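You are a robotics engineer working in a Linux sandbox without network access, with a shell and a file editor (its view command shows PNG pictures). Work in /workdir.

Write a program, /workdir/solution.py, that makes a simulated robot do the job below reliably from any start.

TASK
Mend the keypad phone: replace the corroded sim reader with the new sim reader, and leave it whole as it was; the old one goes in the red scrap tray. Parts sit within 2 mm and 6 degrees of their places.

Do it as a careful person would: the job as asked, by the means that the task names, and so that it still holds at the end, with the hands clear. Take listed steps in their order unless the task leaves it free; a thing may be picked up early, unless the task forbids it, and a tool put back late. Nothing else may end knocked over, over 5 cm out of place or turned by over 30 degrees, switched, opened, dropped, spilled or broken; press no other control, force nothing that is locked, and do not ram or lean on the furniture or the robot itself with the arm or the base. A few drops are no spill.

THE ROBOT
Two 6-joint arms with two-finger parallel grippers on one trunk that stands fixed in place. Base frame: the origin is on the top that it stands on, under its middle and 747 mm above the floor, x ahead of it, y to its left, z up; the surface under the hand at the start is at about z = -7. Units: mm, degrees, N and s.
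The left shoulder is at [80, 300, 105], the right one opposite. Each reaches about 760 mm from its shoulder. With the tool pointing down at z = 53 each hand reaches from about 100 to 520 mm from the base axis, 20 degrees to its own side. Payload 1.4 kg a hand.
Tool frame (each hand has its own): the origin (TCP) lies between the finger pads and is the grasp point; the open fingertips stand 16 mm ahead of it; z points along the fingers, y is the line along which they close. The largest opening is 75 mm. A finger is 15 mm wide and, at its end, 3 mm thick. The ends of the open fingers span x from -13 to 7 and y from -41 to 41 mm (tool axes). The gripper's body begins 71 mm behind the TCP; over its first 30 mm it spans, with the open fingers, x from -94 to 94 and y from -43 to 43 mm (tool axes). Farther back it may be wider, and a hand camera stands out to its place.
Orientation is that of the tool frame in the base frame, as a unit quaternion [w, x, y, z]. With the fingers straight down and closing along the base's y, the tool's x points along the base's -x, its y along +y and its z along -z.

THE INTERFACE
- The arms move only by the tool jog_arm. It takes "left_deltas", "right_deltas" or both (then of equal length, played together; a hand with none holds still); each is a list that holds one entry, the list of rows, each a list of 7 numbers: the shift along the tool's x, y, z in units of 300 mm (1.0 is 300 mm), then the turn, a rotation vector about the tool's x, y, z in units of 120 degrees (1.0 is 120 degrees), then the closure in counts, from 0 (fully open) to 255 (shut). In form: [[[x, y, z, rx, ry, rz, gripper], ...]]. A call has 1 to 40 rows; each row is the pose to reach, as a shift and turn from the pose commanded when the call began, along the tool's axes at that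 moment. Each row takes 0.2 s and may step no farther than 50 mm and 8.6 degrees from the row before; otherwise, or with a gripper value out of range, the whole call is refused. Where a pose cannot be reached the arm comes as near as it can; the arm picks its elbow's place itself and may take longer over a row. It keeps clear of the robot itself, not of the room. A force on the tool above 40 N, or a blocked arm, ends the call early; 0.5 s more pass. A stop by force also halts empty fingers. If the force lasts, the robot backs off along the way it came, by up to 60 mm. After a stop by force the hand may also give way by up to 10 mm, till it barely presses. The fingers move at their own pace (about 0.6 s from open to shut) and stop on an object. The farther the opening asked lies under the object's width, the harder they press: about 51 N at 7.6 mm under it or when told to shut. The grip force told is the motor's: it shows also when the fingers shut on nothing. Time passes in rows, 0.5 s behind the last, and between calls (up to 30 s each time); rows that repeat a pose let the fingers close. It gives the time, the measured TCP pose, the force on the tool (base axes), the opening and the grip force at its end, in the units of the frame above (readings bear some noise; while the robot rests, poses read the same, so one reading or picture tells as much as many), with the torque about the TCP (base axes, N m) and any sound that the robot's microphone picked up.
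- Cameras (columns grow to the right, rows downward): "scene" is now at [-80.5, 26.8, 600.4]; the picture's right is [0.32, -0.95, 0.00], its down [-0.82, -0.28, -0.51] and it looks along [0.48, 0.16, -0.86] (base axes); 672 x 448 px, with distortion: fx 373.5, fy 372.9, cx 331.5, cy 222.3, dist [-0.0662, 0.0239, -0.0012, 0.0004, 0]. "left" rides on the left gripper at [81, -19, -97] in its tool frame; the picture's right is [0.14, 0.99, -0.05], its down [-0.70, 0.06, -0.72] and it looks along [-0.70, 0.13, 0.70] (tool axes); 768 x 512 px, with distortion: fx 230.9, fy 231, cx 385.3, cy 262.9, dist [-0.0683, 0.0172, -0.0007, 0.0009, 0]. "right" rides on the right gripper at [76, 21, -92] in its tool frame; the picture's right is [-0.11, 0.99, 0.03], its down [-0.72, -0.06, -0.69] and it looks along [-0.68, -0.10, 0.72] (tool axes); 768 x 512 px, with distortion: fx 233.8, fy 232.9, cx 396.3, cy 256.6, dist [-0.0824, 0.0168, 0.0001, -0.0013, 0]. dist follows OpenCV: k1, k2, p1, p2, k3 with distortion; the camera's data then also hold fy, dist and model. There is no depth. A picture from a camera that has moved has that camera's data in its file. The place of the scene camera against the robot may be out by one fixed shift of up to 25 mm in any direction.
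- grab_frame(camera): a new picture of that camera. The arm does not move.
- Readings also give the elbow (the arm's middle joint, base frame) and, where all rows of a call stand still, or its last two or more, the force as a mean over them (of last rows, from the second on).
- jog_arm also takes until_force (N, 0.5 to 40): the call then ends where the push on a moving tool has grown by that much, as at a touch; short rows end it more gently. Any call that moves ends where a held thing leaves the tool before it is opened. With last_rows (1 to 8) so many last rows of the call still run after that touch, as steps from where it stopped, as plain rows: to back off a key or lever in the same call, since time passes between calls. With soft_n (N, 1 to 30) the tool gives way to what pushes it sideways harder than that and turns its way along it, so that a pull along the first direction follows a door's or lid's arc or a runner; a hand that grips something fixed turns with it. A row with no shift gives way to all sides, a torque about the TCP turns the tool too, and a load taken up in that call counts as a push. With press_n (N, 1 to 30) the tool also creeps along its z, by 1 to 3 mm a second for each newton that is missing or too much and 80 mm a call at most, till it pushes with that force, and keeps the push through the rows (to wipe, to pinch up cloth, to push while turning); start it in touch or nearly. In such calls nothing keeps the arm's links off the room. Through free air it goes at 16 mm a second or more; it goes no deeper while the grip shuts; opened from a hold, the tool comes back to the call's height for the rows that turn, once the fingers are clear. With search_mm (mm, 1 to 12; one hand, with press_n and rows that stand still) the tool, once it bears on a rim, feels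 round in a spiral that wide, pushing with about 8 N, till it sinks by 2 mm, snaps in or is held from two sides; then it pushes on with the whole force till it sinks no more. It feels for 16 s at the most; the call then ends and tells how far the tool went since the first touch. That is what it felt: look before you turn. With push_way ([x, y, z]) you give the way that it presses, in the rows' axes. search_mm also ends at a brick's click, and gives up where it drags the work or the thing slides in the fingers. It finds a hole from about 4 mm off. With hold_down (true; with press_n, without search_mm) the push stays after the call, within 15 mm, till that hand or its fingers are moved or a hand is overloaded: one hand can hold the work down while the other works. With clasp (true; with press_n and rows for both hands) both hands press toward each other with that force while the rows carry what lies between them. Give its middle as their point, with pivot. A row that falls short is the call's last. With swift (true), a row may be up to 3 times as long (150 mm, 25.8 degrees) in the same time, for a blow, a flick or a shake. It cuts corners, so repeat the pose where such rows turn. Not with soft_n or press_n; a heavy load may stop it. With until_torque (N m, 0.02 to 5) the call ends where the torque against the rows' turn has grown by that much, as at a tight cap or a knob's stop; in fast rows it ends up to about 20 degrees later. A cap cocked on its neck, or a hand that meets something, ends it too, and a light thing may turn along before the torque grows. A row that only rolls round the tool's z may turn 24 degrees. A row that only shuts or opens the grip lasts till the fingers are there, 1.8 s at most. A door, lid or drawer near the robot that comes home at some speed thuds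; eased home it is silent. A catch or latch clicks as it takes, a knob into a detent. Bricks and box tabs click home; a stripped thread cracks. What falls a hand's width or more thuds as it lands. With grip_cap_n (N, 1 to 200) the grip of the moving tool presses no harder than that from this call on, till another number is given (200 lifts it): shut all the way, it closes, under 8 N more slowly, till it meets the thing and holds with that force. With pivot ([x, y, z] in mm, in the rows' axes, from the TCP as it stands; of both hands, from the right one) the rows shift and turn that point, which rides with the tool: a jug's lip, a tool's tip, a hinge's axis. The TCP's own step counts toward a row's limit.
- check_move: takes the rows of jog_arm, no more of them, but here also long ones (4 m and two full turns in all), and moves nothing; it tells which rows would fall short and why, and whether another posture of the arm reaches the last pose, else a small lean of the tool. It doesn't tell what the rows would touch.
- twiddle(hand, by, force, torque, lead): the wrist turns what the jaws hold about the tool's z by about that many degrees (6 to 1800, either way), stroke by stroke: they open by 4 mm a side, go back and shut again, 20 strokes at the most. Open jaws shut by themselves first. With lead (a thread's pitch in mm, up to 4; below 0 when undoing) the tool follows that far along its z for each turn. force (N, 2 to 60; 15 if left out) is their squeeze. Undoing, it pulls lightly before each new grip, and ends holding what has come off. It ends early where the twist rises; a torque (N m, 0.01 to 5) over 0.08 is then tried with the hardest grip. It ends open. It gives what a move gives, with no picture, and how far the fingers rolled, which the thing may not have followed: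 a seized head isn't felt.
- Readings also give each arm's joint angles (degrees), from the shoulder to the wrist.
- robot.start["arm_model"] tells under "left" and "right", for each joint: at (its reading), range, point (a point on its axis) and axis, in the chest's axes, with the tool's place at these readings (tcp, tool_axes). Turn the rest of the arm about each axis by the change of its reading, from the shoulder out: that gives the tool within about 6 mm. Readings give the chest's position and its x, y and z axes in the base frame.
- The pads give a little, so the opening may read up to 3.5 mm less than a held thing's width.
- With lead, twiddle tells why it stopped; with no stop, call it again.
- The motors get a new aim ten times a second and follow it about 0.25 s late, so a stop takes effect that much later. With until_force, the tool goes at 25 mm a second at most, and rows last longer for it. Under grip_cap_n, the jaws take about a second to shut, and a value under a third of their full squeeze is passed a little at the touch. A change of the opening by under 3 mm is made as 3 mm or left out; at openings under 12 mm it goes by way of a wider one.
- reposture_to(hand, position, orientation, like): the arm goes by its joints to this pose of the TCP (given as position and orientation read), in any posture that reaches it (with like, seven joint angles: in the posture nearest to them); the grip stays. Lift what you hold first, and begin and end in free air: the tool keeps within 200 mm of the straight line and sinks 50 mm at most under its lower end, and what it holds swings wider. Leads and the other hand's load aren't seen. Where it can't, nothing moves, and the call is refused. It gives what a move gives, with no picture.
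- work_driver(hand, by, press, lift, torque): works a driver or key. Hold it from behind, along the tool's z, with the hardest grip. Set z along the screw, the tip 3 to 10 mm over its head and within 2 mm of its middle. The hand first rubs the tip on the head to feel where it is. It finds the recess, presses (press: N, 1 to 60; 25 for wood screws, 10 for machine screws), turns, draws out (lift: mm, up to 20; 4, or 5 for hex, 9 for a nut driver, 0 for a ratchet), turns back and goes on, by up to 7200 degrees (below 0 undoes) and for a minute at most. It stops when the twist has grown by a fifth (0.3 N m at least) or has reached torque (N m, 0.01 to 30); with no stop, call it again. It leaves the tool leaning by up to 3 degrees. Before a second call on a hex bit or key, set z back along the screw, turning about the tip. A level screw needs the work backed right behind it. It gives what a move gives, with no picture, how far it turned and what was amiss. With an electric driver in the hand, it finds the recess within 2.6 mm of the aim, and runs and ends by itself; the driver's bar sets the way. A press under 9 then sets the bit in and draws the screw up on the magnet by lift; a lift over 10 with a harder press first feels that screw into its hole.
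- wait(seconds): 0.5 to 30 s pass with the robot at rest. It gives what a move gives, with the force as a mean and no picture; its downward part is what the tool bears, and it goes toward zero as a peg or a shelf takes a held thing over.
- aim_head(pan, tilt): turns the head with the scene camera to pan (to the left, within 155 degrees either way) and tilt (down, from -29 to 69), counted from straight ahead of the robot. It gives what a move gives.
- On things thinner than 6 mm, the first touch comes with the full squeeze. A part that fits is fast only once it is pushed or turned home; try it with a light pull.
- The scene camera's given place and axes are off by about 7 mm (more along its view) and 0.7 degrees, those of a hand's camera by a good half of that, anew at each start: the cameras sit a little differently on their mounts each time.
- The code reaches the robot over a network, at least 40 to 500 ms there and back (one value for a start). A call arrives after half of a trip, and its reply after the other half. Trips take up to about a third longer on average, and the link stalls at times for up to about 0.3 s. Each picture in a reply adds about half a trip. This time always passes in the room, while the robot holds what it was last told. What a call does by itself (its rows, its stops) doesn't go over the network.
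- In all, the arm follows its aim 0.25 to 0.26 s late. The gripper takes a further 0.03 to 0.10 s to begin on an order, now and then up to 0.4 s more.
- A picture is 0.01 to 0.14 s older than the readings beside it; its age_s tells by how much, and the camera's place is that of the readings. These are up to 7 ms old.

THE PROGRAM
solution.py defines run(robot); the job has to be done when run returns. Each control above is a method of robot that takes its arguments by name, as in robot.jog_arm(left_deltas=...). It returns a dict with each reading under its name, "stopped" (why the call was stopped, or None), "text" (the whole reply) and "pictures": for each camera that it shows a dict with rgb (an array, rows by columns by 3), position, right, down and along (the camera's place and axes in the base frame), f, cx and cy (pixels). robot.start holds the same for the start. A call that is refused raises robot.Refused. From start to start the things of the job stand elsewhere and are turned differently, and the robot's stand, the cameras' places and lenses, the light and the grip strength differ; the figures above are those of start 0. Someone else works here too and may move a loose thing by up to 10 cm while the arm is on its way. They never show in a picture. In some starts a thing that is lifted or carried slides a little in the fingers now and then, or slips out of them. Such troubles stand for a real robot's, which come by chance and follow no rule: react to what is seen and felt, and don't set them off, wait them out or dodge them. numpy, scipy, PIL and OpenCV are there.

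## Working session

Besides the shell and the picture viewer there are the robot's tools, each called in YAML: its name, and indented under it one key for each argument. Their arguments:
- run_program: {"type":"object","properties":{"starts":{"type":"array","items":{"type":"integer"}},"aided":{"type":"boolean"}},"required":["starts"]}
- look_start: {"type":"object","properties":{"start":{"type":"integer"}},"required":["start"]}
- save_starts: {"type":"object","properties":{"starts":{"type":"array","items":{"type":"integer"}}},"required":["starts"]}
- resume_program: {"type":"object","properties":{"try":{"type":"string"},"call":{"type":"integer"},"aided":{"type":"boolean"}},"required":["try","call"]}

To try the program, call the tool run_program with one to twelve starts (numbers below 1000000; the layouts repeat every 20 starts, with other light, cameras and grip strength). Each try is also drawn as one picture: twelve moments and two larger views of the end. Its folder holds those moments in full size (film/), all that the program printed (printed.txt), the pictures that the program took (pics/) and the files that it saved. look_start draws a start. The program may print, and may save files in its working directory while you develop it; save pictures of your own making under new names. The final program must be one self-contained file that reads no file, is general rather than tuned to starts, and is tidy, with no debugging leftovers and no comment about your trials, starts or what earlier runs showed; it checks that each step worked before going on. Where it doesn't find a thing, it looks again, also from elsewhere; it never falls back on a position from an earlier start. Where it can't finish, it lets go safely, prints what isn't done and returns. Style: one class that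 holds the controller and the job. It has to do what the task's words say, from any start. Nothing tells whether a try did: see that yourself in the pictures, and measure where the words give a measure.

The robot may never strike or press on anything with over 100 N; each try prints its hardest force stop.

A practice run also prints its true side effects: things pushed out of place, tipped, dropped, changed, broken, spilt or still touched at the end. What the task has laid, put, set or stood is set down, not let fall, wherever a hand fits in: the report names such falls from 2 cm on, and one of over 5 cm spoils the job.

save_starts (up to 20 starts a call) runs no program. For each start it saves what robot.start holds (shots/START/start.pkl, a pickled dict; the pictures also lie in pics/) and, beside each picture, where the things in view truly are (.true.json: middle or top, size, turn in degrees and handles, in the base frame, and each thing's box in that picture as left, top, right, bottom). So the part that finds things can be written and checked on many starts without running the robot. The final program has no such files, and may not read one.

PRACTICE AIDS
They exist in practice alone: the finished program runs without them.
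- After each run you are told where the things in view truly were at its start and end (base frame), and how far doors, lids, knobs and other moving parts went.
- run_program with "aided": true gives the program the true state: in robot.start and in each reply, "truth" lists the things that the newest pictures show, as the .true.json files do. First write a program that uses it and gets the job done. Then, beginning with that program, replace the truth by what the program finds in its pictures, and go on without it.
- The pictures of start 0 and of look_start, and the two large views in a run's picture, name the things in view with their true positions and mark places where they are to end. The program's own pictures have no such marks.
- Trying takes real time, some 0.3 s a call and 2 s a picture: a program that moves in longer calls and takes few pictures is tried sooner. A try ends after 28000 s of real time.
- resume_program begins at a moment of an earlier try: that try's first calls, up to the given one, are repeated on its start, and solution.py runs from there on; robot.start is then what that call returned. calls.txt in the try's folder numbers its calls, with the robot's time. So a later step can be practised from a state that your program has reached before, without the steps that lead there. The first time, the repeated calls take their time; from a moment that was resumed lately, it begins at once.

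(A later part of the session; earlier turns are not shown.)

```bash
cd /workdir && cat src/f_job.py
```

```text
    # ------------------------------------------------------------ handling

    def servo(self, goal, tolerance):
        """Creep and look by turns until the hand is at the pose that goal() gives."""
        for _ in range(4):
            self.settle(goal(), tolerance)
            self.look()
            if norm(self.weights(tolerance) @ gap(self.hand, goal())) < 1.7:
                break
        self.note("servo", gap(goal(), self.hand))  #DEV

    def grip_pose(self, name, height):
        """The hand's pose at a part in the chosen stance, with the fingertips this far over its top."""
        place = self.places[name]
        if tilt(place) < 5 or tilt(self.stance) > 1:
            place = levelled(place)
        facing = unit((place[:3, 3] - self.shoulder)[:2]) + unit(self.base[:2, 0])
        return place @ pose(z=height, rz=0 if place[:2, 0] @ facing > 0 else 180) @ self.stance

    def grip_width(self, name):
        return 2 * (self.body(name).half_y if self.stance[1, 1] > 0.5 else self.body(name).half_x)

    def over(self, goal, height):
        """The pose from which the hand comes to a goal when it sinks by this height."""
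        return moved(goal, height * self.arc())

    def hover(self, name, way):
        """Bring the open hand over a part for this way of taking it, leaning no more than its reach needs.
        Gives whether it got there."""
        for lean in (0, 2, 14, 28):
            self.stance = way @ pose(z=lean / 10, ry=-lean)
            if not lean:
                self.set_opening(self.grip_width(name) + 16)
            if self.travel([self.grip_pose(name, 14)]):
                return True
        return False

    def approach(self, name, way=BY_THE_SIDES):
        """Bring the hand over a part and see it there; search for it if it isn't. Gives whether it is in reach."""
        for _ in range(3):
            if not self.hover(name, way):
                return False
            if self.see(name):
                return True
            self.find(name)
        raise RuntimeError(f"the {name} can't be made out")

    def rest_on(self, name, along=0.0):
        """Rest the nearly shut fingertips on a part, this far from its middle."""
        self.set_opening(4)
        start = self.over(self.grip_pose(name, 0) @ pose(along), 6)
        self.glide(start)
        self.settle(start, (0.9, 0.9, 2, 1.2, 1.2, 3))
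        if not self.sink(5, 12) or self.hand[2, 3] + self.body(name).foot < -8:
            self.lift(20)
            raise RuntimeError(f"the top of the {name} is not where it seemed")

    def feel_top(self, name):
        """A part's place, moved along the camera's line of sight to the height at which its top is felt."""
        place = self.places[name]
        sight = (self.hand @ self.mount - place)[:3, 3]
        self.rest_on(name)
        trim = self.trim
        self.trim = trim + (0, 0, TOUCH_GIVE, 0, 0, 0)
        self.look()
        excess = apply(inv(place), self.hand[:3, 3])[2] - self.stance[2, 3]
        self.note("top", name, excess, numbers(inv(place) @ self.hand))  #DEV
        self.trim = trim
        self.lift(6)
        return pose(*sight * excess / sight[2]) @ place

    def gauge_fingers(self, name):
        """Touch a part that sits in its seat, to learn just how far the fingertips are from the camera."""
        excess = np.clip(gap(self.seat(name), self.feel_top(name))[2], -2, 2)
        self.note("gauge", excess)  #DEV
        self.mount = pose(*self.mount[:3, 3] * excess / self.mount[2, 3]) @ self.mount
        self.look()

    def lost_hold(self):
        return self.held is not None and self.opening < self.grip_width(self.held) - 4

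    def check_grip(self):
        if self.lost_hold():
            raise RuntimeError(f"the {self.held} slipped out of the fingers")

    def straddle(self, name, depth):
        """Lower the open fingers beside a part, by sight."""
        self.set_opening(self.grip_width(name) + 11)
        self.servo(lambda: self.grip_pose(name, -depth), ROUGH if depth > 5 else AT_DEPTH)

    def straddle_closely(self, name):
        """Lower the barely open fingers beside a part until they rest on what is round it."""
        self.set_opening(self.grip_width(name) + 1.9)
        self.servo(lambda: self.over(self.grip_pose(name, 0), 4), CENTRED)
        self.sink(5, 9)
        self.look()
        self.note("rails", numbers(inv(self.places[name]) @ self.hand))  #DEV

    def depth_on(self, name):
        """How far the fingertips reach under a part's top."""
        return (inv(self.hand) @ self.grip_pose(name, 0))[2, 3]

    def grasp(self, name, seated):
        """Shut the fingers on a part. Gives whether they got a good hold of it; if not, they end above it."""
        width, depth = self.grip_width(name), PARTS[name].grip_depth
        for left in (2, 1, 0):
            if seated and not PARTS[name].snaps:
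                self.straddle_closely(name)
            else:
                self.straddle(name, depth)
            if not seated and self.depth_on(name) < depth / 3:
                self.rise(self.places[name][2, 3] + 6)
                self.straddle_closely(name)
            if seated or self.depth_on(name) > depth / 3:
                self.set_opening(0)
            self.note("grip", name, width, depth)  #DEV
            excess = self.opening + 0.5 - width
            if abs(excess) > 0.6 + width / 25:
                depth -= np.sign(excess)
            elif not left or self.depth_on(name) > LEAST_GRIP_DEPTH:
                return True
            self.set_opening(width + 11)
            self.rise(self.places[name][2, 3] + 6)
            if not seated and abs(excess) > 3:
                break
        return False

    def take(self, name):
        """Lift the part under the hand, from its seat or from where it lies. Gives whether it got a hold."""
        if self.off_seat(name) > 1.5:
            felt = self.feel_top(name)
            if gap(self.places[name], felt)[2] > 6:
                return False
            self.places[name] = felt
        elif name == "old reader":
            self.gauge_fingers(name)
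        seated = self.off_seat(name) < 2.5
        if not self.grasp(name, seated):
            return False
        if name == "cover" and self.tray is None:
            self.set_scale(self.opening / COVER_GRIP_WIDTH)
        self.take_hold(name)
        if seated:
            self.pull()
        self.rise(CARRY_HEIGHT + self.overhang())
        self.look()
        return True

    def pick(self, name):
        """Take a part by its sides or, if it lies where that fails, by its ends or near one of them."""
        ways = [BY_THE_SIDES]
        if self.off_seat(name) > 20:
            ways += BY_THE_ENDS if 2 * self.body(name).half_x < FULL_OPENING - 15 else NEAR_AN_END
        if not any(self.approach(name, way) and self.take(name) for way in ways):
            raise RuntimeError(f"the fingers got no hold of the {name}")

    def set_scale(self, scale):
        self.note("scale", self.scale * 100, scale * 100)  #DEV
        self.places = {name: frame(place[:3, :3], place[:3, 3] * scale / self.scale) for name, place in self.places.items()}
        self.scale = scale

    def take_hold(self, name):
        """Note how a part sits between the fingers, which have squared it up."""
        view = self.look()
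        held = inv(self.hand) @ self.grip_pose(name, 0)
        x, _, z, _, pitch, _ = numbers(held)
        turned = PARTS[name].snaps and (self.stance @ inv(self.hand) @ self.places[name])[0, 0] < 0
        self.held = name
        self.grip = self.in_hand = pose(x, 0, z, ry=pitch) @ inv(self.stance) @ pose(rz=180 * turned)
        self.note("hold", numbers(held))  #DEV
        self.see_held(view)

    def pull(self):
        """Pull harder and harder until the held part leaves its seat."""
        rest, height = self.readings, self.hand[2, 3]
        for force in range(3, 38, 3):
            self.drive([rest + self.load(force)] * 2)
            self.check_grip()
            if self.hand[2, 3] > height + 3 + force / 8:
                self.note("pulled", force)  #DEV
                return
        self.drive([self.readings] * 2)
        raise RuntimeError(f"the {self.held} does not come out")

    def press(self, most):
        """Push down harder and harder, up to this force or until a part snaps in, and ease off."""
        rest = self.readings
        for force in range(7, most + 1, 5):
            done = self.drive([rest + self.load(-force)] * 3)
            self.note("press", force)  #DEV
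            if self.latched or not done:
                break
        self.drive([self.aim + (self.readings - self.aim) * share for share in (0.4, 0.7, 0.9, 0.9)])

    def release(self):
        """Open the fingers round the held part and lift them clear."""
        name, self.held = self.held, None
        self.places[name] = levelled(self.hand @ self.in_hand)
        self.set_opening(self.grip_width(name) + 14)
        self.rise(self.places[name][2, 3] + 13)

    # ------------------------------------------------------------ steps

    def park(self, name):
        """Lay the held part on a bare piece of the table, chosen while the arm is over the phone."""
        if norm(self.hand[:2, 3]) > 60:
            self.travel([pose(z=CARRY_HEIGHT + self.overhang())])
        body, room = self.body(name), table_room(self.scene_view())
        outline = [(x, y, 0) for x in np.linspace(-body.half_x, body.half_x, 7) for y in (-body.half_y, 0, body.half_y)]
        fingers = [(x, y * (body.half_y + 12), 0) for x in (0, 25) for y in (-1, 1)]
        spots = level_shifts(300, 10)
        margin = room(spots[:, None] + np.array(outline + fingers)).min(1)
        reach = norm((spots - self.shoulder)[:, :2], axis=1)
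        worth = (np.minimum(margin, 25) + np.minimum(room(spots + (100, 0, 0)), 6) - norm(spots, axis=1) / 25
                 - np.maximum(np.abs(reach - 290) - 60, 0) / 8 - np.maximum(spots[:, 0], 0) / 10)
        best = [spots[k] for k in np.argsort(-worth)[:150] if margin[k] > 5]
        if not self.travel(pose(*spot[:2], 8 - body.foot) @ inv(facing_away(self.in_hand)) for spot in best):
            raise RuntimeError(f"there is no room to lay the {name} down")
        self.look()
        if not self.sink(6, 40):
            raise RuntimeError("the table is not where it seemed")
        self.note("parked", numbers(self.hand @ self.in_hand))  #DEV
        self.release()
        self.confirm(name)

    def spot_tray(self):
        """Find the scrap tray with the head camera."""
        for pan in (0, -35, 35):
            self.robot.aim_head(pan=pan, tilt=62)
            tray = find_tray(self.scene_view())
            if tray is not None:
                return tray
        raise RuntimeError("the scrap tray was not found")

    def reach_tray(self):
        """Bring the hand over the near half of the tray, such that it can go down from there."""
        spot = self.tray[:2, 3] - 8 * unit(self.tray[:2, 3] - self.shoulder[:2])
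        stands = self.leaning((*spot, CARRY_HEIGHT))
        if not self.travel(stand for stand in stands if self.joints_for(raised(stand, -30)) is not None):
            raise RuntimeError("the scrap tray is out of reach")

    def scrapped(self, name):
        """Whether this is the old reader and it was last seen in the tray."""
        return name == "old reader" and self.tray is not None and norm((self.places[name] - self.tray)[:2, 3]) < 48

    def scrap(self, name):
        """Lay the held part in the red tray."""
        self.tray = self.spot_tray()
        for _ in range(3):
            self.reach_tray()
            seen = find_tray(self.look())
            self.note("tray", numbers(self.tray), None if seen is None else numbers(seen))  #DEV
            self.tray = self.spot_tray() if seen is None else seen
            if norm((self.tray - self.hand)[:2, 3]) < 22:
                break
        else:
            raise RuntimeError("the scrap tray is not where it seemed")
        self.glide(raised(self.hand, -28))
        if not self.sink(8, 25):
            raise RuntimeError("the scrap tray's floor was not felt")
        self.note("scrapped")  #DEV
        self.release()
        self.rise(CARRY_HEIGHT + 25)
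        self.confirm(name)
        if not self.scrapped(name):
            raise RuntimeError(f"the {name} does not lie in the tray")

    def lower_into_seat(self, name):
        """Line the held part up over its seat and let it sink in; try again if it lands on the rim."""
        seat, part = self.seat(name), PARTS[name]
        angle = min(30 / self.body(name).half_x, 1.2)

        def entry(height):
            return self.over(raised(seat, height) @ inv(self.in_hand), 3)

        if not self.travel([raised(entry(part.pocket), 4)]):
            raise RuntimeError("the phone is out of reach")
        self.look()
        for left in (2, 1, 0):
            if part.pocket > 3:
                self.servo(lambda: entry(part.pocket), ROUGH)
                self.glide(entry(3))
            self.servo(lambda: entry(min(part.pocket, 3)), (0.3, 0.3, 1.2, 1.5 * angle, 1.3 * angle, angle))
            self.note("entry", name, gap(seat, self.places[name]))  #DEV
            self.sink(4, 10)
            self.look()
            self.note("sunk", name, gap(seat, self.places[name]))  #DEV
            if gap(seat, self.places[name])[2] < part.rest or not left:
                return
            self.lift(5)

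    def press_home(self, name):
        """Press on the middle of a part, and then near its ends, unless it has snapped in."""
        for along in (0, -0.6, 0.6):
            if not self.latched:
                self.rest_on(name, along * self.body(name).half_x)
                self.press(32)
                self.rise(self.places[name][2, 3] + 10)

    def fit(self, name):
        """Set the held part into its seat, press it home and check that it sits there."""
        part, self.latched = PARTS[name], False
        self.lower_into_seat(name)
        self.press(32 if part.snaps else 7)
        self.look()
        self.note("pressed", name, self.latched, gap(self.seat(name), self.places[name]))  #DEV
        self.release()
        if self.approach(name) and self.off_seat(name) < 5:
            if part.snaps:
                self.press_home(name)
            else:
                self.places[name] = self.feel_top(name)
        self.note("fitted", name, self.latched, self.off_seat(name), gap(self.seat(name), self.places[name]))  #DEV
        if not self.latched and (part.snaps or self.off_seat(name) > 1.4):
            raise RuntimeError(f"the {name} does not sit in its seat")

    def prepare(self):
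        """Move the right arm out of the way, draw the left one in, and get to know the phone."""
        self.jog("right", self.read_hand("right"), [pose(260, -420, 110)], 0)
        self.glide(pose(self.shoulder[0] + 215, self.hand[1, 3], 100))
        self.feel_slack()
        self.find_phone()
        self.calibrate()
        self.places = {name: self.seat(name) for name in ("cover", "battery", "old reader")}

    def shift(self, name, put):
        """Take a part and put it somewhere, starting afresh when something goes wrong."""
        for left in range(6, -1, -1):
            try:
                if name not in self.places:
                    self.find(name)
                    if self.scrapped(name):
                        return
                if self.held is None:
                    self.pick(name)
                if not np.allclose(self.stance, BY_THE_SIDES):
                    self.park(name)
                    raise RuntimeError(f"the {name} lay awkwardly and was first laid on the bare table")
                put(name)
                return
            except (RuntimeError, self.robot.Refused) as trouble:
                self.note("TROUBLE", name, trouble)  #DEV
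                self.recover()
                if not left:
                    raise
                print(f"Trying the {name} again: {trouble}.")

    def recover(self):
        """Let the fingers come to rest; if they turn out to be empty, the part is lost near them."""
        self.drive([self.readings] * 4)
        if self.lost_hold():
            self.places[self.held] = self.hand
            self.forget(self.held)
            self.held = None

    def withdraw(self):
        """Lay down whatever is still held, on the bare table or else right below, and take the hand well clear."""
        with suppress(RuntimeError, self.robot.Refused):
            if self.held:
                self.park(self.held)
        with suppress(RuntimeError, self.robot.Refused):
            if self.held:
                self.sink(2, 70)
                self.release()
            self.rise(110)

    def run(self):
        steps = [("cover", self.park, "take the cover off"), ("battery", self.park, "take the battery out"),
                 ("old reader", self.scrap, "scrap the old reader"), ("new reader", self.fit, "fit the new reader"),
                 ("battery", self.fit, "put the battery back"), ("cover", self.fit, "put the cover back")]
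        try:
            self.prepare()
            while steps:
                self.shift(*steps[0][:2])
                steps.pop(0)
            print("The phone is mended.")
        except (RuntimeError, self.robot.Refused) as trouble:
            print(f"Stopped: {trouble}. Not done: {', '.join(words for _, _, words in steps)}.")
        self.withdraw()


def run(robot):
    PhoneRepair(robot).run()
```

```bash
cd /workdir && cat src/e_see.py && sed -n 1,140p src/b_shapes.py
```

```text
    # ------------------------------------------------------------ seeing

    def slabs(self, name):
        return [Slab(*(np.array(slab[:7]) * self.scale), slab.shade) for slab in SHAPES[self.shapes[name]]]

    def body(self, name):
        return self.slabs(name)[0]

    def seat(self, name):
        return pose(PARTS[name].seat_x * self.scale, 0, PARTS[name].seat_z * self.scale)

    def overhang(self):
        """How far leaning fingers, and a part in them, reach below the middle between the fingertips."""
        lean = norm(self.hand[2, :2]) * (self.opening / 2 + 8)
        return lean + (max(-self.body(self.held).foot - self.in_hand[2, 3], 0) if self.held else 0)

    def edges(self, view, name, place):
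        """The edges of a thing at this place that neither it nor a known part hides."""
        eye, slabs, groups = apply(inv(place), view.camera[:3, 3]), self.slabs(name), []
        for slab in slabs:
            if slab.shade:
                points, normals = slab_outline(slab, eye)
                clear = np.ones(len(points), bool)
                for other in slabs:
                    if other is not slab and other.top > other.foot:
                        clear &= ~hidden_by(other, points, eye, 1.0)
                groups.append(subset(Edges(points, normals, np.cross(normals, (0, 0, 1)),
                                           np.full(len(points), SHADES.index(slab.shade))), clear))
        edges = Edges(*map(np.concatenate, zip(*groups)))
        clear = in_sight(view, edge_pixels(view, edges, place)[0])
        for other, where in self.places.items():
            if other != name:
                points, eye = apply(inv(where) @ place, edges.points), apply(inv(where), view.camera[:3, 3])
                clear &= ~hidden_by(self.body(other), points, eye, 1.5)
        return subset(edges, clear)

    def refine(self, view, name, place, freedom, reach):
        """Fit a thing from a rough place, so many pixels off. Gives its place and the share of its edges found."""
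        for reaches in ((reach, 0.6 * reach), (3.5, 2.2, 1.5)):
            place, share = fit_edges(view, self.edges(view, name, place), place, freedom, reaches)
        return place, share

    def track(self, view, name, place, freedom, reach=5):
        """Find a thing near where it is expected. Gives its place and share."""
        turns = span(1.5 * freedom[5], 2) if freedom[5] > 1 else (0,)
        shifts = level_shifts(reach, max(reach / 12, 0.7))
        rough = search_edges(view, self.edges(view, name, place), place, shifts, turns)[0]
        return max((fit_edges(view, self.edges(view, name, start), start, freedom, prior=place)
                    for start in (rough, place)), key=lambda fit: fit[1])

    def scene_view(self):
        view = make_view(self.robot.grab_frame(camera="scene")["pictures"]["scene"])
        view.camera = self.scene_base @ view.camera
        return view

    def snap(self):
        """A picture of the hand's camera, placed by the joint readings."""
        view = make_view(self.robot.grab_frame(camera="left")["pictures"]["left"])
        view.camera = self.hand @ self.mount
        view.blocked = finger_mask(view, self.hand, self.opening, 3)
        return view

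    def look(self):
        """Take a picture; learn from it how a held part sits and, near the phone, where the hand is."""
        view = self.snap()
        if self.held:
            self.see_held(view)
        if norm(self.hand[:2, 3]) < 70:
            place, share = self.track(view, "phone", np.eye(4), (3, 3, 3, 0.5, 0.5, 0.5))
            before = self.trim  #DEV
            if share > 0.5:
                self.trim = gap(self.base @ self.forward(self.joints + self.offsets)[0], inv(place) @ self.hand)
                view.camera = self.hand @ self.mount
            self.note("phone", share, self.trim - before)  #DEV
        if self.held:
            self.places[self.held] = self.hand @ self.in_hand
        return view

    def see_held(self, view):
        """Learn how the held part sits, which may have slid since it was gripped."""
        self.check_grip()
        place, share = self.track(view, self.held, self.hand @ self.grip, (3, 0.4, 0.5, 0.4, 1.5, 0.5), 7)
        if share > 0.45:
            self.in_hand = inv(self.hand) @ place
        self.places[self.held] = self.hand @ self.in_hand
        self.note("held", share, numbers(self.in_hand), "free", numbers(inv(self.hand) @ self.track(view, self.held, place, (5, 5, 5, 1, 6, 2), 1)[0]))  #DEV

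    def find_phone(self):
        """Find the phone in its vice with the head camera, and make its frame the frame of the job."""
        for pan in (0, 25, -25):
            self.robot.aim_head(pan=pan, tilt=62)
            view = self.scene_view()
            room, found = table_room(view), []
            points, normals = slab_outline(self.body("phone"), np.zeros(3))
            for score, place in scan_level(view, self.slabs("closed phone"), (300, 0, -5), 450, 3, range(-90, 90, 5)):
                place, share = fit_edges(view, self.edges(view, "closed phone", place), place, (9, 9, 0.1, 0.1, 0.1, 5))
                bare = np.mean(room(apply(place, points + 25 * normals)) > 0)
                teal = green_share(view, self.body("cover"), place @ self.seat("cover"))
                self.note("phone?", score, share, bare, teal, numbers(place))  #DEV
                if score > 0.3 and bare > 0.3 and teal > 0.7:
                    found.append((score + bare, place))
            if found:
                self.base = self.scene_base = inv(max(found, key=lambda entry: entry[0])[1])
                return
        raise RuntimeError("the phone was not found")

    def see_fingers(self, view):
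        """Find the fingertips in a picture. Gives how the camera sits on the hand, or None."""
        view = SimpleNamespace(**{**vars(view), "blocked": np.zeros_like(view.blocked)})
        sight = unit(self.mount[:3, 3])
        axes = np.array([(0, 1, 0), np.cross(sight, (0, 1, 0)), sight])
        shifts = np.array(list(product(span(12, 0.8), span(12, 0.8), span(15, 3)))) @ axes
        hand = search_edges(view, finger_edges(view, self.hand, self.opening), self.hand, shifts)[0]
        hand, share = fit_edges(view, finger_edges(view, hand, self.opening), hand, (9, 9, 9, 0.2, 0.1, 0.2))
        self.note("fingers", share, numbers(inv(hand) @ view.camera))  #DEV
        return inv(hand) @ view.camera if share > 0.85 else None

    def see_closed_phone(self, view):
        """Fit the closed phone to a picture from many rough places. Gives its place and share."""
        starts = [scan_level(view, self.slabs("closed phone"), (0, 0, height), 150, 3, span(12, 3), 1)[0][1]
                  for height in (-12, 0, 12)] + [np.eye(4)]
        for reaches in ((12, 7), (4,)):
            place, share = max((self.refine(view, "closed phone", start, (20, 20, 20, 0.7, 0.7, 5), reach)
                                for start in starts for reach in reaches), key=lambda fit: fit[1])
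            starts = [place @ pose(x, rx=roll) for x in (0, -3, 3) for roll in (0, -2.5, 2.5)]
        return place, share

    def calibrate(self):
        """View the phone from several sides to learn the camera's mount, the joints' offsets and the
        phone's true place and size."""
        sightings, mounts = [], []
        for stand in (pose(-10, 0, 105, ry=-14), pose(-35, 40, 75, rz=-25), pose(-35, -35, 72, rz=25),
                      pose(-25, 0, 70, rx=-15), pose(-25, 0, 70, rx=10), pose(-5, 0, 58)):
            if not self.travel([stand, pose(-10, 0, -12) @ stand, pose(20, 0, 0) @ stand]):
                continue
            view = self.snap()
            mount = self.see_fingers(view)
            if mount is not None:
                mounts.append(mount)
                self.mount = mounts[0] @ pose(*np.median([numbers(inv(mounts[0]) @ m) for m in mounts], axis=0))
                view.camera = self.hand @ self.mount
                view.blocked = finger_mask(view, self.hand, self.opening, 3)
            place, share = self.see_closed_phone(view)
            self.note("cal", share, numbers(place))  #DEV
            if share > 0.65:
                sightings.append((self.joints, inv(view.camera) @ place))
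                self.base = inv(place) @ self.base
        if len(sightings) < 2 or not mounts:
            raise RuntimeError("the hand's camera could not make out the phone and the fingers")

        def misses(x):
            rows = []
            for joints, seen in sightings:
                hand = inv(self.mount @ frame(seen[:3, :3], seen[:3, 3] * (1 + x[12] / 100)))
                rows.append(gap(pose(*x[:6]) @ self.scene_base @ self.forward(joints + x[6:12])[0], hand))
            return np.r_[np.ravel(np.array(rows) / np.repeat([0.5, 0.25], 3)),
                         x / np.r_[20, 20, 20, 0.4, 0.4, 3, np.full(6, 1.5), 4]]

        best = least_squares(misses, np.zeros(13), loss="soft_l1", f_scale=2).x
        self.note("kin", best, np.std(misses(best)[:-13]))  #DEV
        self.base, self.offsets, self.scale = pose(*best[:6]) @ self.scene_base, best[6:12], 1 + best[12] / 100

    def recognise(self, view, name):
        """Search a whole picture of the hand's camera for a part, in each shape that it may show.
        Gives its likeness and place."""
        body, found = self.body(name), []
        cell = np.clip(body.half_y / 11, 0.8, 2.2)
        turns = range(-90, 270, 5) if PARTS[name].snaps else range(-90, 90, 10)
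        for shape, level in product([shape for shape in LOOKS if shape.endswith(name)], (0, 16, 32)):
            self.shapes[name] = shape
            middle = (*apply(self.hand, (30, 0, -60))[:2], level - body.foot)
            rolls = (0, -30, 30) if level and PARTS[name].snaps else (0,)
            for (_, start), roll in product(scan_level(view, self.slabs(name), middle, 170, cell, turns), rolls):
                if roll:
                    start = self.track(view, name, start @ pose(rx=roll), (9, 9, 9, 6, 3, 6), 12)[0]
                place, share = self.refine(view, name, start, (9, 9, 9, 3, 3, 9), 5)
                found.append((self.likeness(view, name, place, share), place, shape))
        likeness, place, self.shapes[name] = max(found, key=lambda entry: entry[0] - tilt(entry[1]) / 150)
        self.note("recognise", self.shapes[name], np.array(sorted(f[0] for f in found)[:-6:-1]), numbers(place))  #DEV
        return likeness, place

    def likeness(self, view, name, place, share):
        """How well a picture bears out a part at a place where this share of its edges was found.
        From 1 on, it counts as found."""
        edges, (needed, least, most) = self.edges(view, name, place), LOOKS[self.shapes[name]]
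        whole = sum(len(slab_outline(slab, np.zeros(3))[0]) for slab in self.slabs(name) if slab.shade)
        lowest = 15 if slab_distance(self.body("cover"), place[:3, 3]) < -6 else -8
        if (len(edges.points) < 0.55 * whole or not lowest < place[2, 3] + self.body(name).foot < 50
                or not least <= green_share(view, self.body(name), place) <= most):
            return 0.0
        return min(share, 1.3 * search_edges(view, edges, place, np.zeros((1, 3)))[1]) / needed

    def off_seat(self, name):
        """How far a part lies from its seat: the distance, and the turn as the shift of its ends."""
        miss = gap(self.seat(name), self.places[name] if PARTS[name].snaps else facing_away(self.places[name]))
        return norm(miss[:3]) + np.radians(norm(miss[3:])) * self.body(name).half_x / 2

    def see(self, name):
        """Take a picture and confirm that a part is where it was, or nearly."""
        view, known = self.look(), self.places[name]
        freedom = (2, 2, 0.3, 0.5, 0.5, 3) if self.off_seat(name) < 1.5 else (5, 5, 3, 1.5, 1.5, 5)
        place, share = self.track(view, name, known, freedom)
        likeness = self.likeness(view, name, place, share)
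        self.note("see", name, share, likeness, green_share(view, self.body(name), place), numbers(place), gap(known, place))  #DEV
        confirmed = likeness > 0.75
        if confirmed:
            self.places[name] = place
        return confirmed

    def leaning(self, point):
        """Poses of the hand at a point that lean outward more and more, and so reach ever farther."""
        axis = np.cross(unit((point - self.shoulder) * (1, 1, 0)), (0, 0, 1))
        return [pose(*point, *(lean * axis)) @ pose(rz=heading(self.base) + turn)
                for lean in range(0, 70, 6) for turn in ((0, 30) if lean < 15 else (30, 50))]

    def view_from_above(self, spot, limit):
        """Point the hand's camera at a spot, from no farther than this limit beyond the phone's middle.
        Gives whether the arm got there."""
        stands = []
        for turn, least in product((0, -35, 35, -60, 60), (15, 60)):
            back = max((spot[0] - limit) / np.cos(np.radians(turn)), least)
            stands.append(pose(*spot[:2], 62, rz=turn) @ pose(-back, ry=max((15 - back) / 4, -28)))
        farther = self.leaning((min(spot[0] - 15, limit), spot[1], 70))
        try:
            there = self.travel(stands + [stand for stand in farther if 10 < tilt(stand) < 35])
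        except RuntimeError:
            return False
        if there:
            self.set_opening(FULL_OPENING)
        return there

    def forget(self, name):
        if name in self.places:
            self.last_seen[name] = self.places.pop(name)[:3, 3]

    def find(self, name):
        """Look for a part where it was last, or across the phone from the tray, and then ever farther
        from there."""
        self.forget(name)
        first = self.last_seen[name] if name in self.last_seen else -self.tray[:3, 3]
        grid = sorted(product(range(-210, 150, 85), range(-300, 350, 150)), key=lambda spot: norm(spot - first[:2]))
        for spot, limit in [(first, first[0] - 15)] + [(spot, LEAFLET_LIMIT) for spot in grid]:
            for _ in range(2):
                if not self.view_from_above(spot, max(limit, LEAFLET_LIMIT)):
                    break
                likeness, place = self.recognise(self.look(), name)
                if likeness > 1:
                    self.places[name] = place
                    return
                if likeness < 0.8:
                    break
                spot, limit = place[:3, 3], place[0, 3] - 60
        raise RuntimeError(f"the {name} was not found")

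    def confirm(self, name):
        """See a part where it was let go of, or else search for it."""
        if not self.see(name):
            self.find(name)

# ---------------------------------------------------------------- shapes

# A shape is a list of upright slabs with rounded corners: middle, half length, half width, corner
# radius, foot, top, and the shade that sets it off from what is round it (None: it only hides
# others; "brow": the light top against its own side). x runs along the phone toward its lens.
# Sizes are nominal; their scale is measured.
Slab = namedtuple("Slab", "x y half_x half_y radius foot top shade")


def patch(x, y, half_x, half_y, z, shade):
    return Slab(x, y, half_x, half_y, 0.2, z, z, shade)


def disc(x, y, radius, z, shade):
    return Slab(x, y, radius, radius, radius, z, z, shade)


def contacts(x, z, pitch_x, pitch_y, half_x, half_y):
    return [patch(x + a * pitch_x, b * pitch_y, half_x, half_y, z, "gold") for a in (-0.5, 0.5) for b in (-1, 0, 1)]


def shell(z):
    return [Slab(0, 0, 55.2, 24.25, 9, z - 12.4, z - 0.8, "teal"), Slab(0, 0, 55.2, 24.25, 9, z - 0.7, z - 0.7, "brow"),
            Slab(0, 0, 54.1, 23.15, 8, z, z, "brow")]


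# The phone's origin is on the table under its middle. A part's origin is the middle of its top,
# and its first slab is its body.
VICE = [Slab(0, 0, 85.1, 33.8, 6, 0, 7.65, "dark"), Slab(0, 0, 7.9, 47.5, 2, 0, 1.8, "dark"),
        Slab(0, 0, 66, 16, 1, 8, 24.5, None), Slab(-74, 0, 11, 6, 1, 10, 23, None)]
SHAPES = {
    "closed phone": [*VICE, Slab(0, 0, 53, 22, 9, 8, 26, None), *shell(38.6)],
    "phone": [*VICE, Slab(0, 0, 55, 24, 9, 8, 26.2, None), Slab(34, 0, 16, 20, 4, 26, 35.5, None),
              Slab(-46, 0, 5, 19, 4, 26, 35.5, None), patch(-62.2, 0, 4.8, 15.8, 24.6, "light"),
              *(disc(0, y, 3.6, 3.6, "light") for y in (-39.8, 39.8)),
              *(disc(x, y, 1.35, 36.7, "light") for x in (-46.95, 21.4, 44.6) for y in (-15.5, 15.5)),
              disc(42.7, 0, 4.3, 36.75, "light"), disc(42.7, 0, 2.35, 36.8, "dark"),
              disc(27.2, 0, 7.2, 36.7, "light"), *contacts(-13.5, 27.5, 5.8, 4.84, 1.5, 1.0)],
    "cover": [*shell(0), disc(42.9, 0, 4.35, -0.1, "dark")],
    "battery": [Slab(0, 0, 25.55, 16.3, 0.6, -4.7, 0, "pale"), patch(0, 0, 25.45, 16.2, 0, "brow"),
                patch(21.3, 0, 4.05, 15.8, 0.2, "blue")],
    "old reader": [Slab(0, 0, 8, 9.5, 0.3, -3.7, 0, None), patch(0, 0, 7.6, 9.1, 0.2, "pale")],
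    "fallen old reader": [Slab(0, 0, 8, 9.5, 0.3, -3.7, 0, "teal")],
    "new reader": [Slab(0, 0, 8, 9.5, 0.3, -3.7, 0, None), patch(0, 0, 7.6, 9.05, 0, "pale"),
                   *contacts(0, 0.1, 6.1, 4.35, 1.9, 1.18)],
}

# For each shape of a part, the share of its edges that must show, and the least and the greatest
# share of its top that is green.
LOOKS = {"cover": (0.62, 0.4, 1), "battery": (0.64, 0, 0.45), "old reader": (0.86, 0.3, 0.85),
         "fallen old reader": (0.72, 0.3, 1), "new reader": (0.74, 0, 0.1)}

# Where a part sits in the phone; how deep the fingers take it; how far it sinks from the rim of its
# seat; how high over its seat it may rest till it is pressed; whether it snaps in (those that don't
# are the same end for end).
Part = namedtuple("Part", "seat_x seat_z grip_depth pocket rest snaps")
PARTS = {
    "cover": Part(0, 38.6, 7, 10.5, 3, True),
    "battery": Part(-13.3, 36.65, 4, 3, 2.5, True),
    "old reader": Part(-13.5, 31.1, 2.6, 1.7, 1.1, False),
    "new reader": Part(-13.5, 31.1, 2.45, 1.7, 1.1, False),
}
COVER_GRIP_WIDTH = 48.15

# Ways to take a part, as the hand's pose in its frame. With the hand's lean, a way makes a stance.
BY_THE_SIDES = pose()
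BY_THE_ENDS = [pose(rz=turn) @ pose(-back) for back in (3, 9) for turn in (90, -90)]
NEAR_AN_END = [pose(-40), pose(40)]

# The hand's frame: origin between the fingertips, x away from its camera, z up along the fingers.
TOOL_TO_HAND = pose(z=16, ry=180)
# Cross sections of a finger: height, least x, greatest x, thickness.
FINGER = [(0, -6.2, 5.2, 2.9), (20, -6.4, 23, 6.3), (45, -7, 55, 20), (76, -7, 75, 40)]
FULL_OPENING = 75.0
GRIP_FORCE = 30
LEAST_GRIP_DEPTH = 1.8
CARRY_HEIGHT = 46
TOUCH_GIVE = 0.55
# The leaflet stands behind the phone; unless a part lies there, the hand stays short of this x.
LEAFLET_LIMIT = 20
# Tolerances of the hand's pose, in x, y, z and about them.
ROUGH = (0.9, 0.9, 1.0, 1.2, 1.2, 1.2)
AT_DEPTH = (1.0, 1.0, 0.45, 1.0, 1.2, 1.5)
CENTRED = (0.8, 0.3, 1.5, 1.0, 1.5, 1.0)
JOINTS = [0, 1, 3, 4, 5, 6]
SHOULDER, ELBOW = np.eye(6)[1:3]
JOINT_FRICTION = np.array([0.5, 0.45, 0.95, 0.55, 0.65, 0.6])
JOINT_BACKLASH = np.array([0.18, 0.04, 0.04, 0.08, 0.04, 0.06])
JOINT_SCATTER = np.array([0.12, 0.14, 0.18, 0.11, 0.09, 0.13])
JOINT_STIFFNESS = np.array([80.0, 80.0, 80.0, 40.0, 15.0, 15.0])


def slab_distance(slab, points):
    """Signed distance from a slab's outline, seen from above."""
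    corner = (np.abs(points[..., :2] - (slab.x, slab.y))
              - (slab.half_x - slab.radius, slab.half_y - slab.radius))
    return norm(np.maximum(corner, 0), axis=-1) + np.minimum(corner.max(-1), 0) - slab.radius


def slab_outline(slab, eye):
    """Points of a slab's silhouette as seen from the eye, and their outward normals."""
    core = np.array([slab.half_x, slab.half_y]) - slab.radius
    spacing = np.clip(np.sqrt(slab.half_x * slab.half_y) / 9, 0.9, 3.0)

    def shares(length):
        count = int(round(length / spacing))
        return (np.arange(count) + 0.5) / max(count, 1)

    rim = [((2 * t - 1, s), (0, s)) for s in (-1, 1) for t in shares(2 * core[0])]
    rim += [((s, 2 * t - 1), (s, 0)) for s in (-1, 1) for t in shares(2 * core[1])]
    rim += [((sx, sy), (sx * np.cos(a), sy * np.sin(a))) for sx, sy in product((-1, 1), repeat=2)
            for a in shares(slab.radius * np.pi / 2) * np.pi / 2]
    places, normals = np.array(rim, float).transpose(1, 0, 2)
    points = (slab.x, slab.y) + places * core + slab.radius * normals
    facing = ((eye[:2] - points) * normals).sum(1)
    shown = (facing > 0.12 * eye[2]) | (slab.shade != "brow")
    return (np.c_[points, np.where(facing > 0, slab.foot, slab.top)][shown],
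            np.c_[normals, np.zeros(len(normals))][shown])


def hidden_by(slab, points, eye, margin):
    """Which points the slab hides from the eye."""
    heights = np.linspace(slab.foot, slab.top, 4)[:, None]
    share = (heights - points[:, 2]) / (eye[2] - points[:, 2])
    crossings = points + (eye - points) * share[..., None]
    return ((share > 1e-3) & (slab_distance(slab, crossings) < margin)).any(0)


def finger_corners(opening, side, sections):
    return np.array([(x, side * (opening / 2 + y), z)
                     for z, back, front, thick in sections for x in (back, front) for y in (0, thick)])
```

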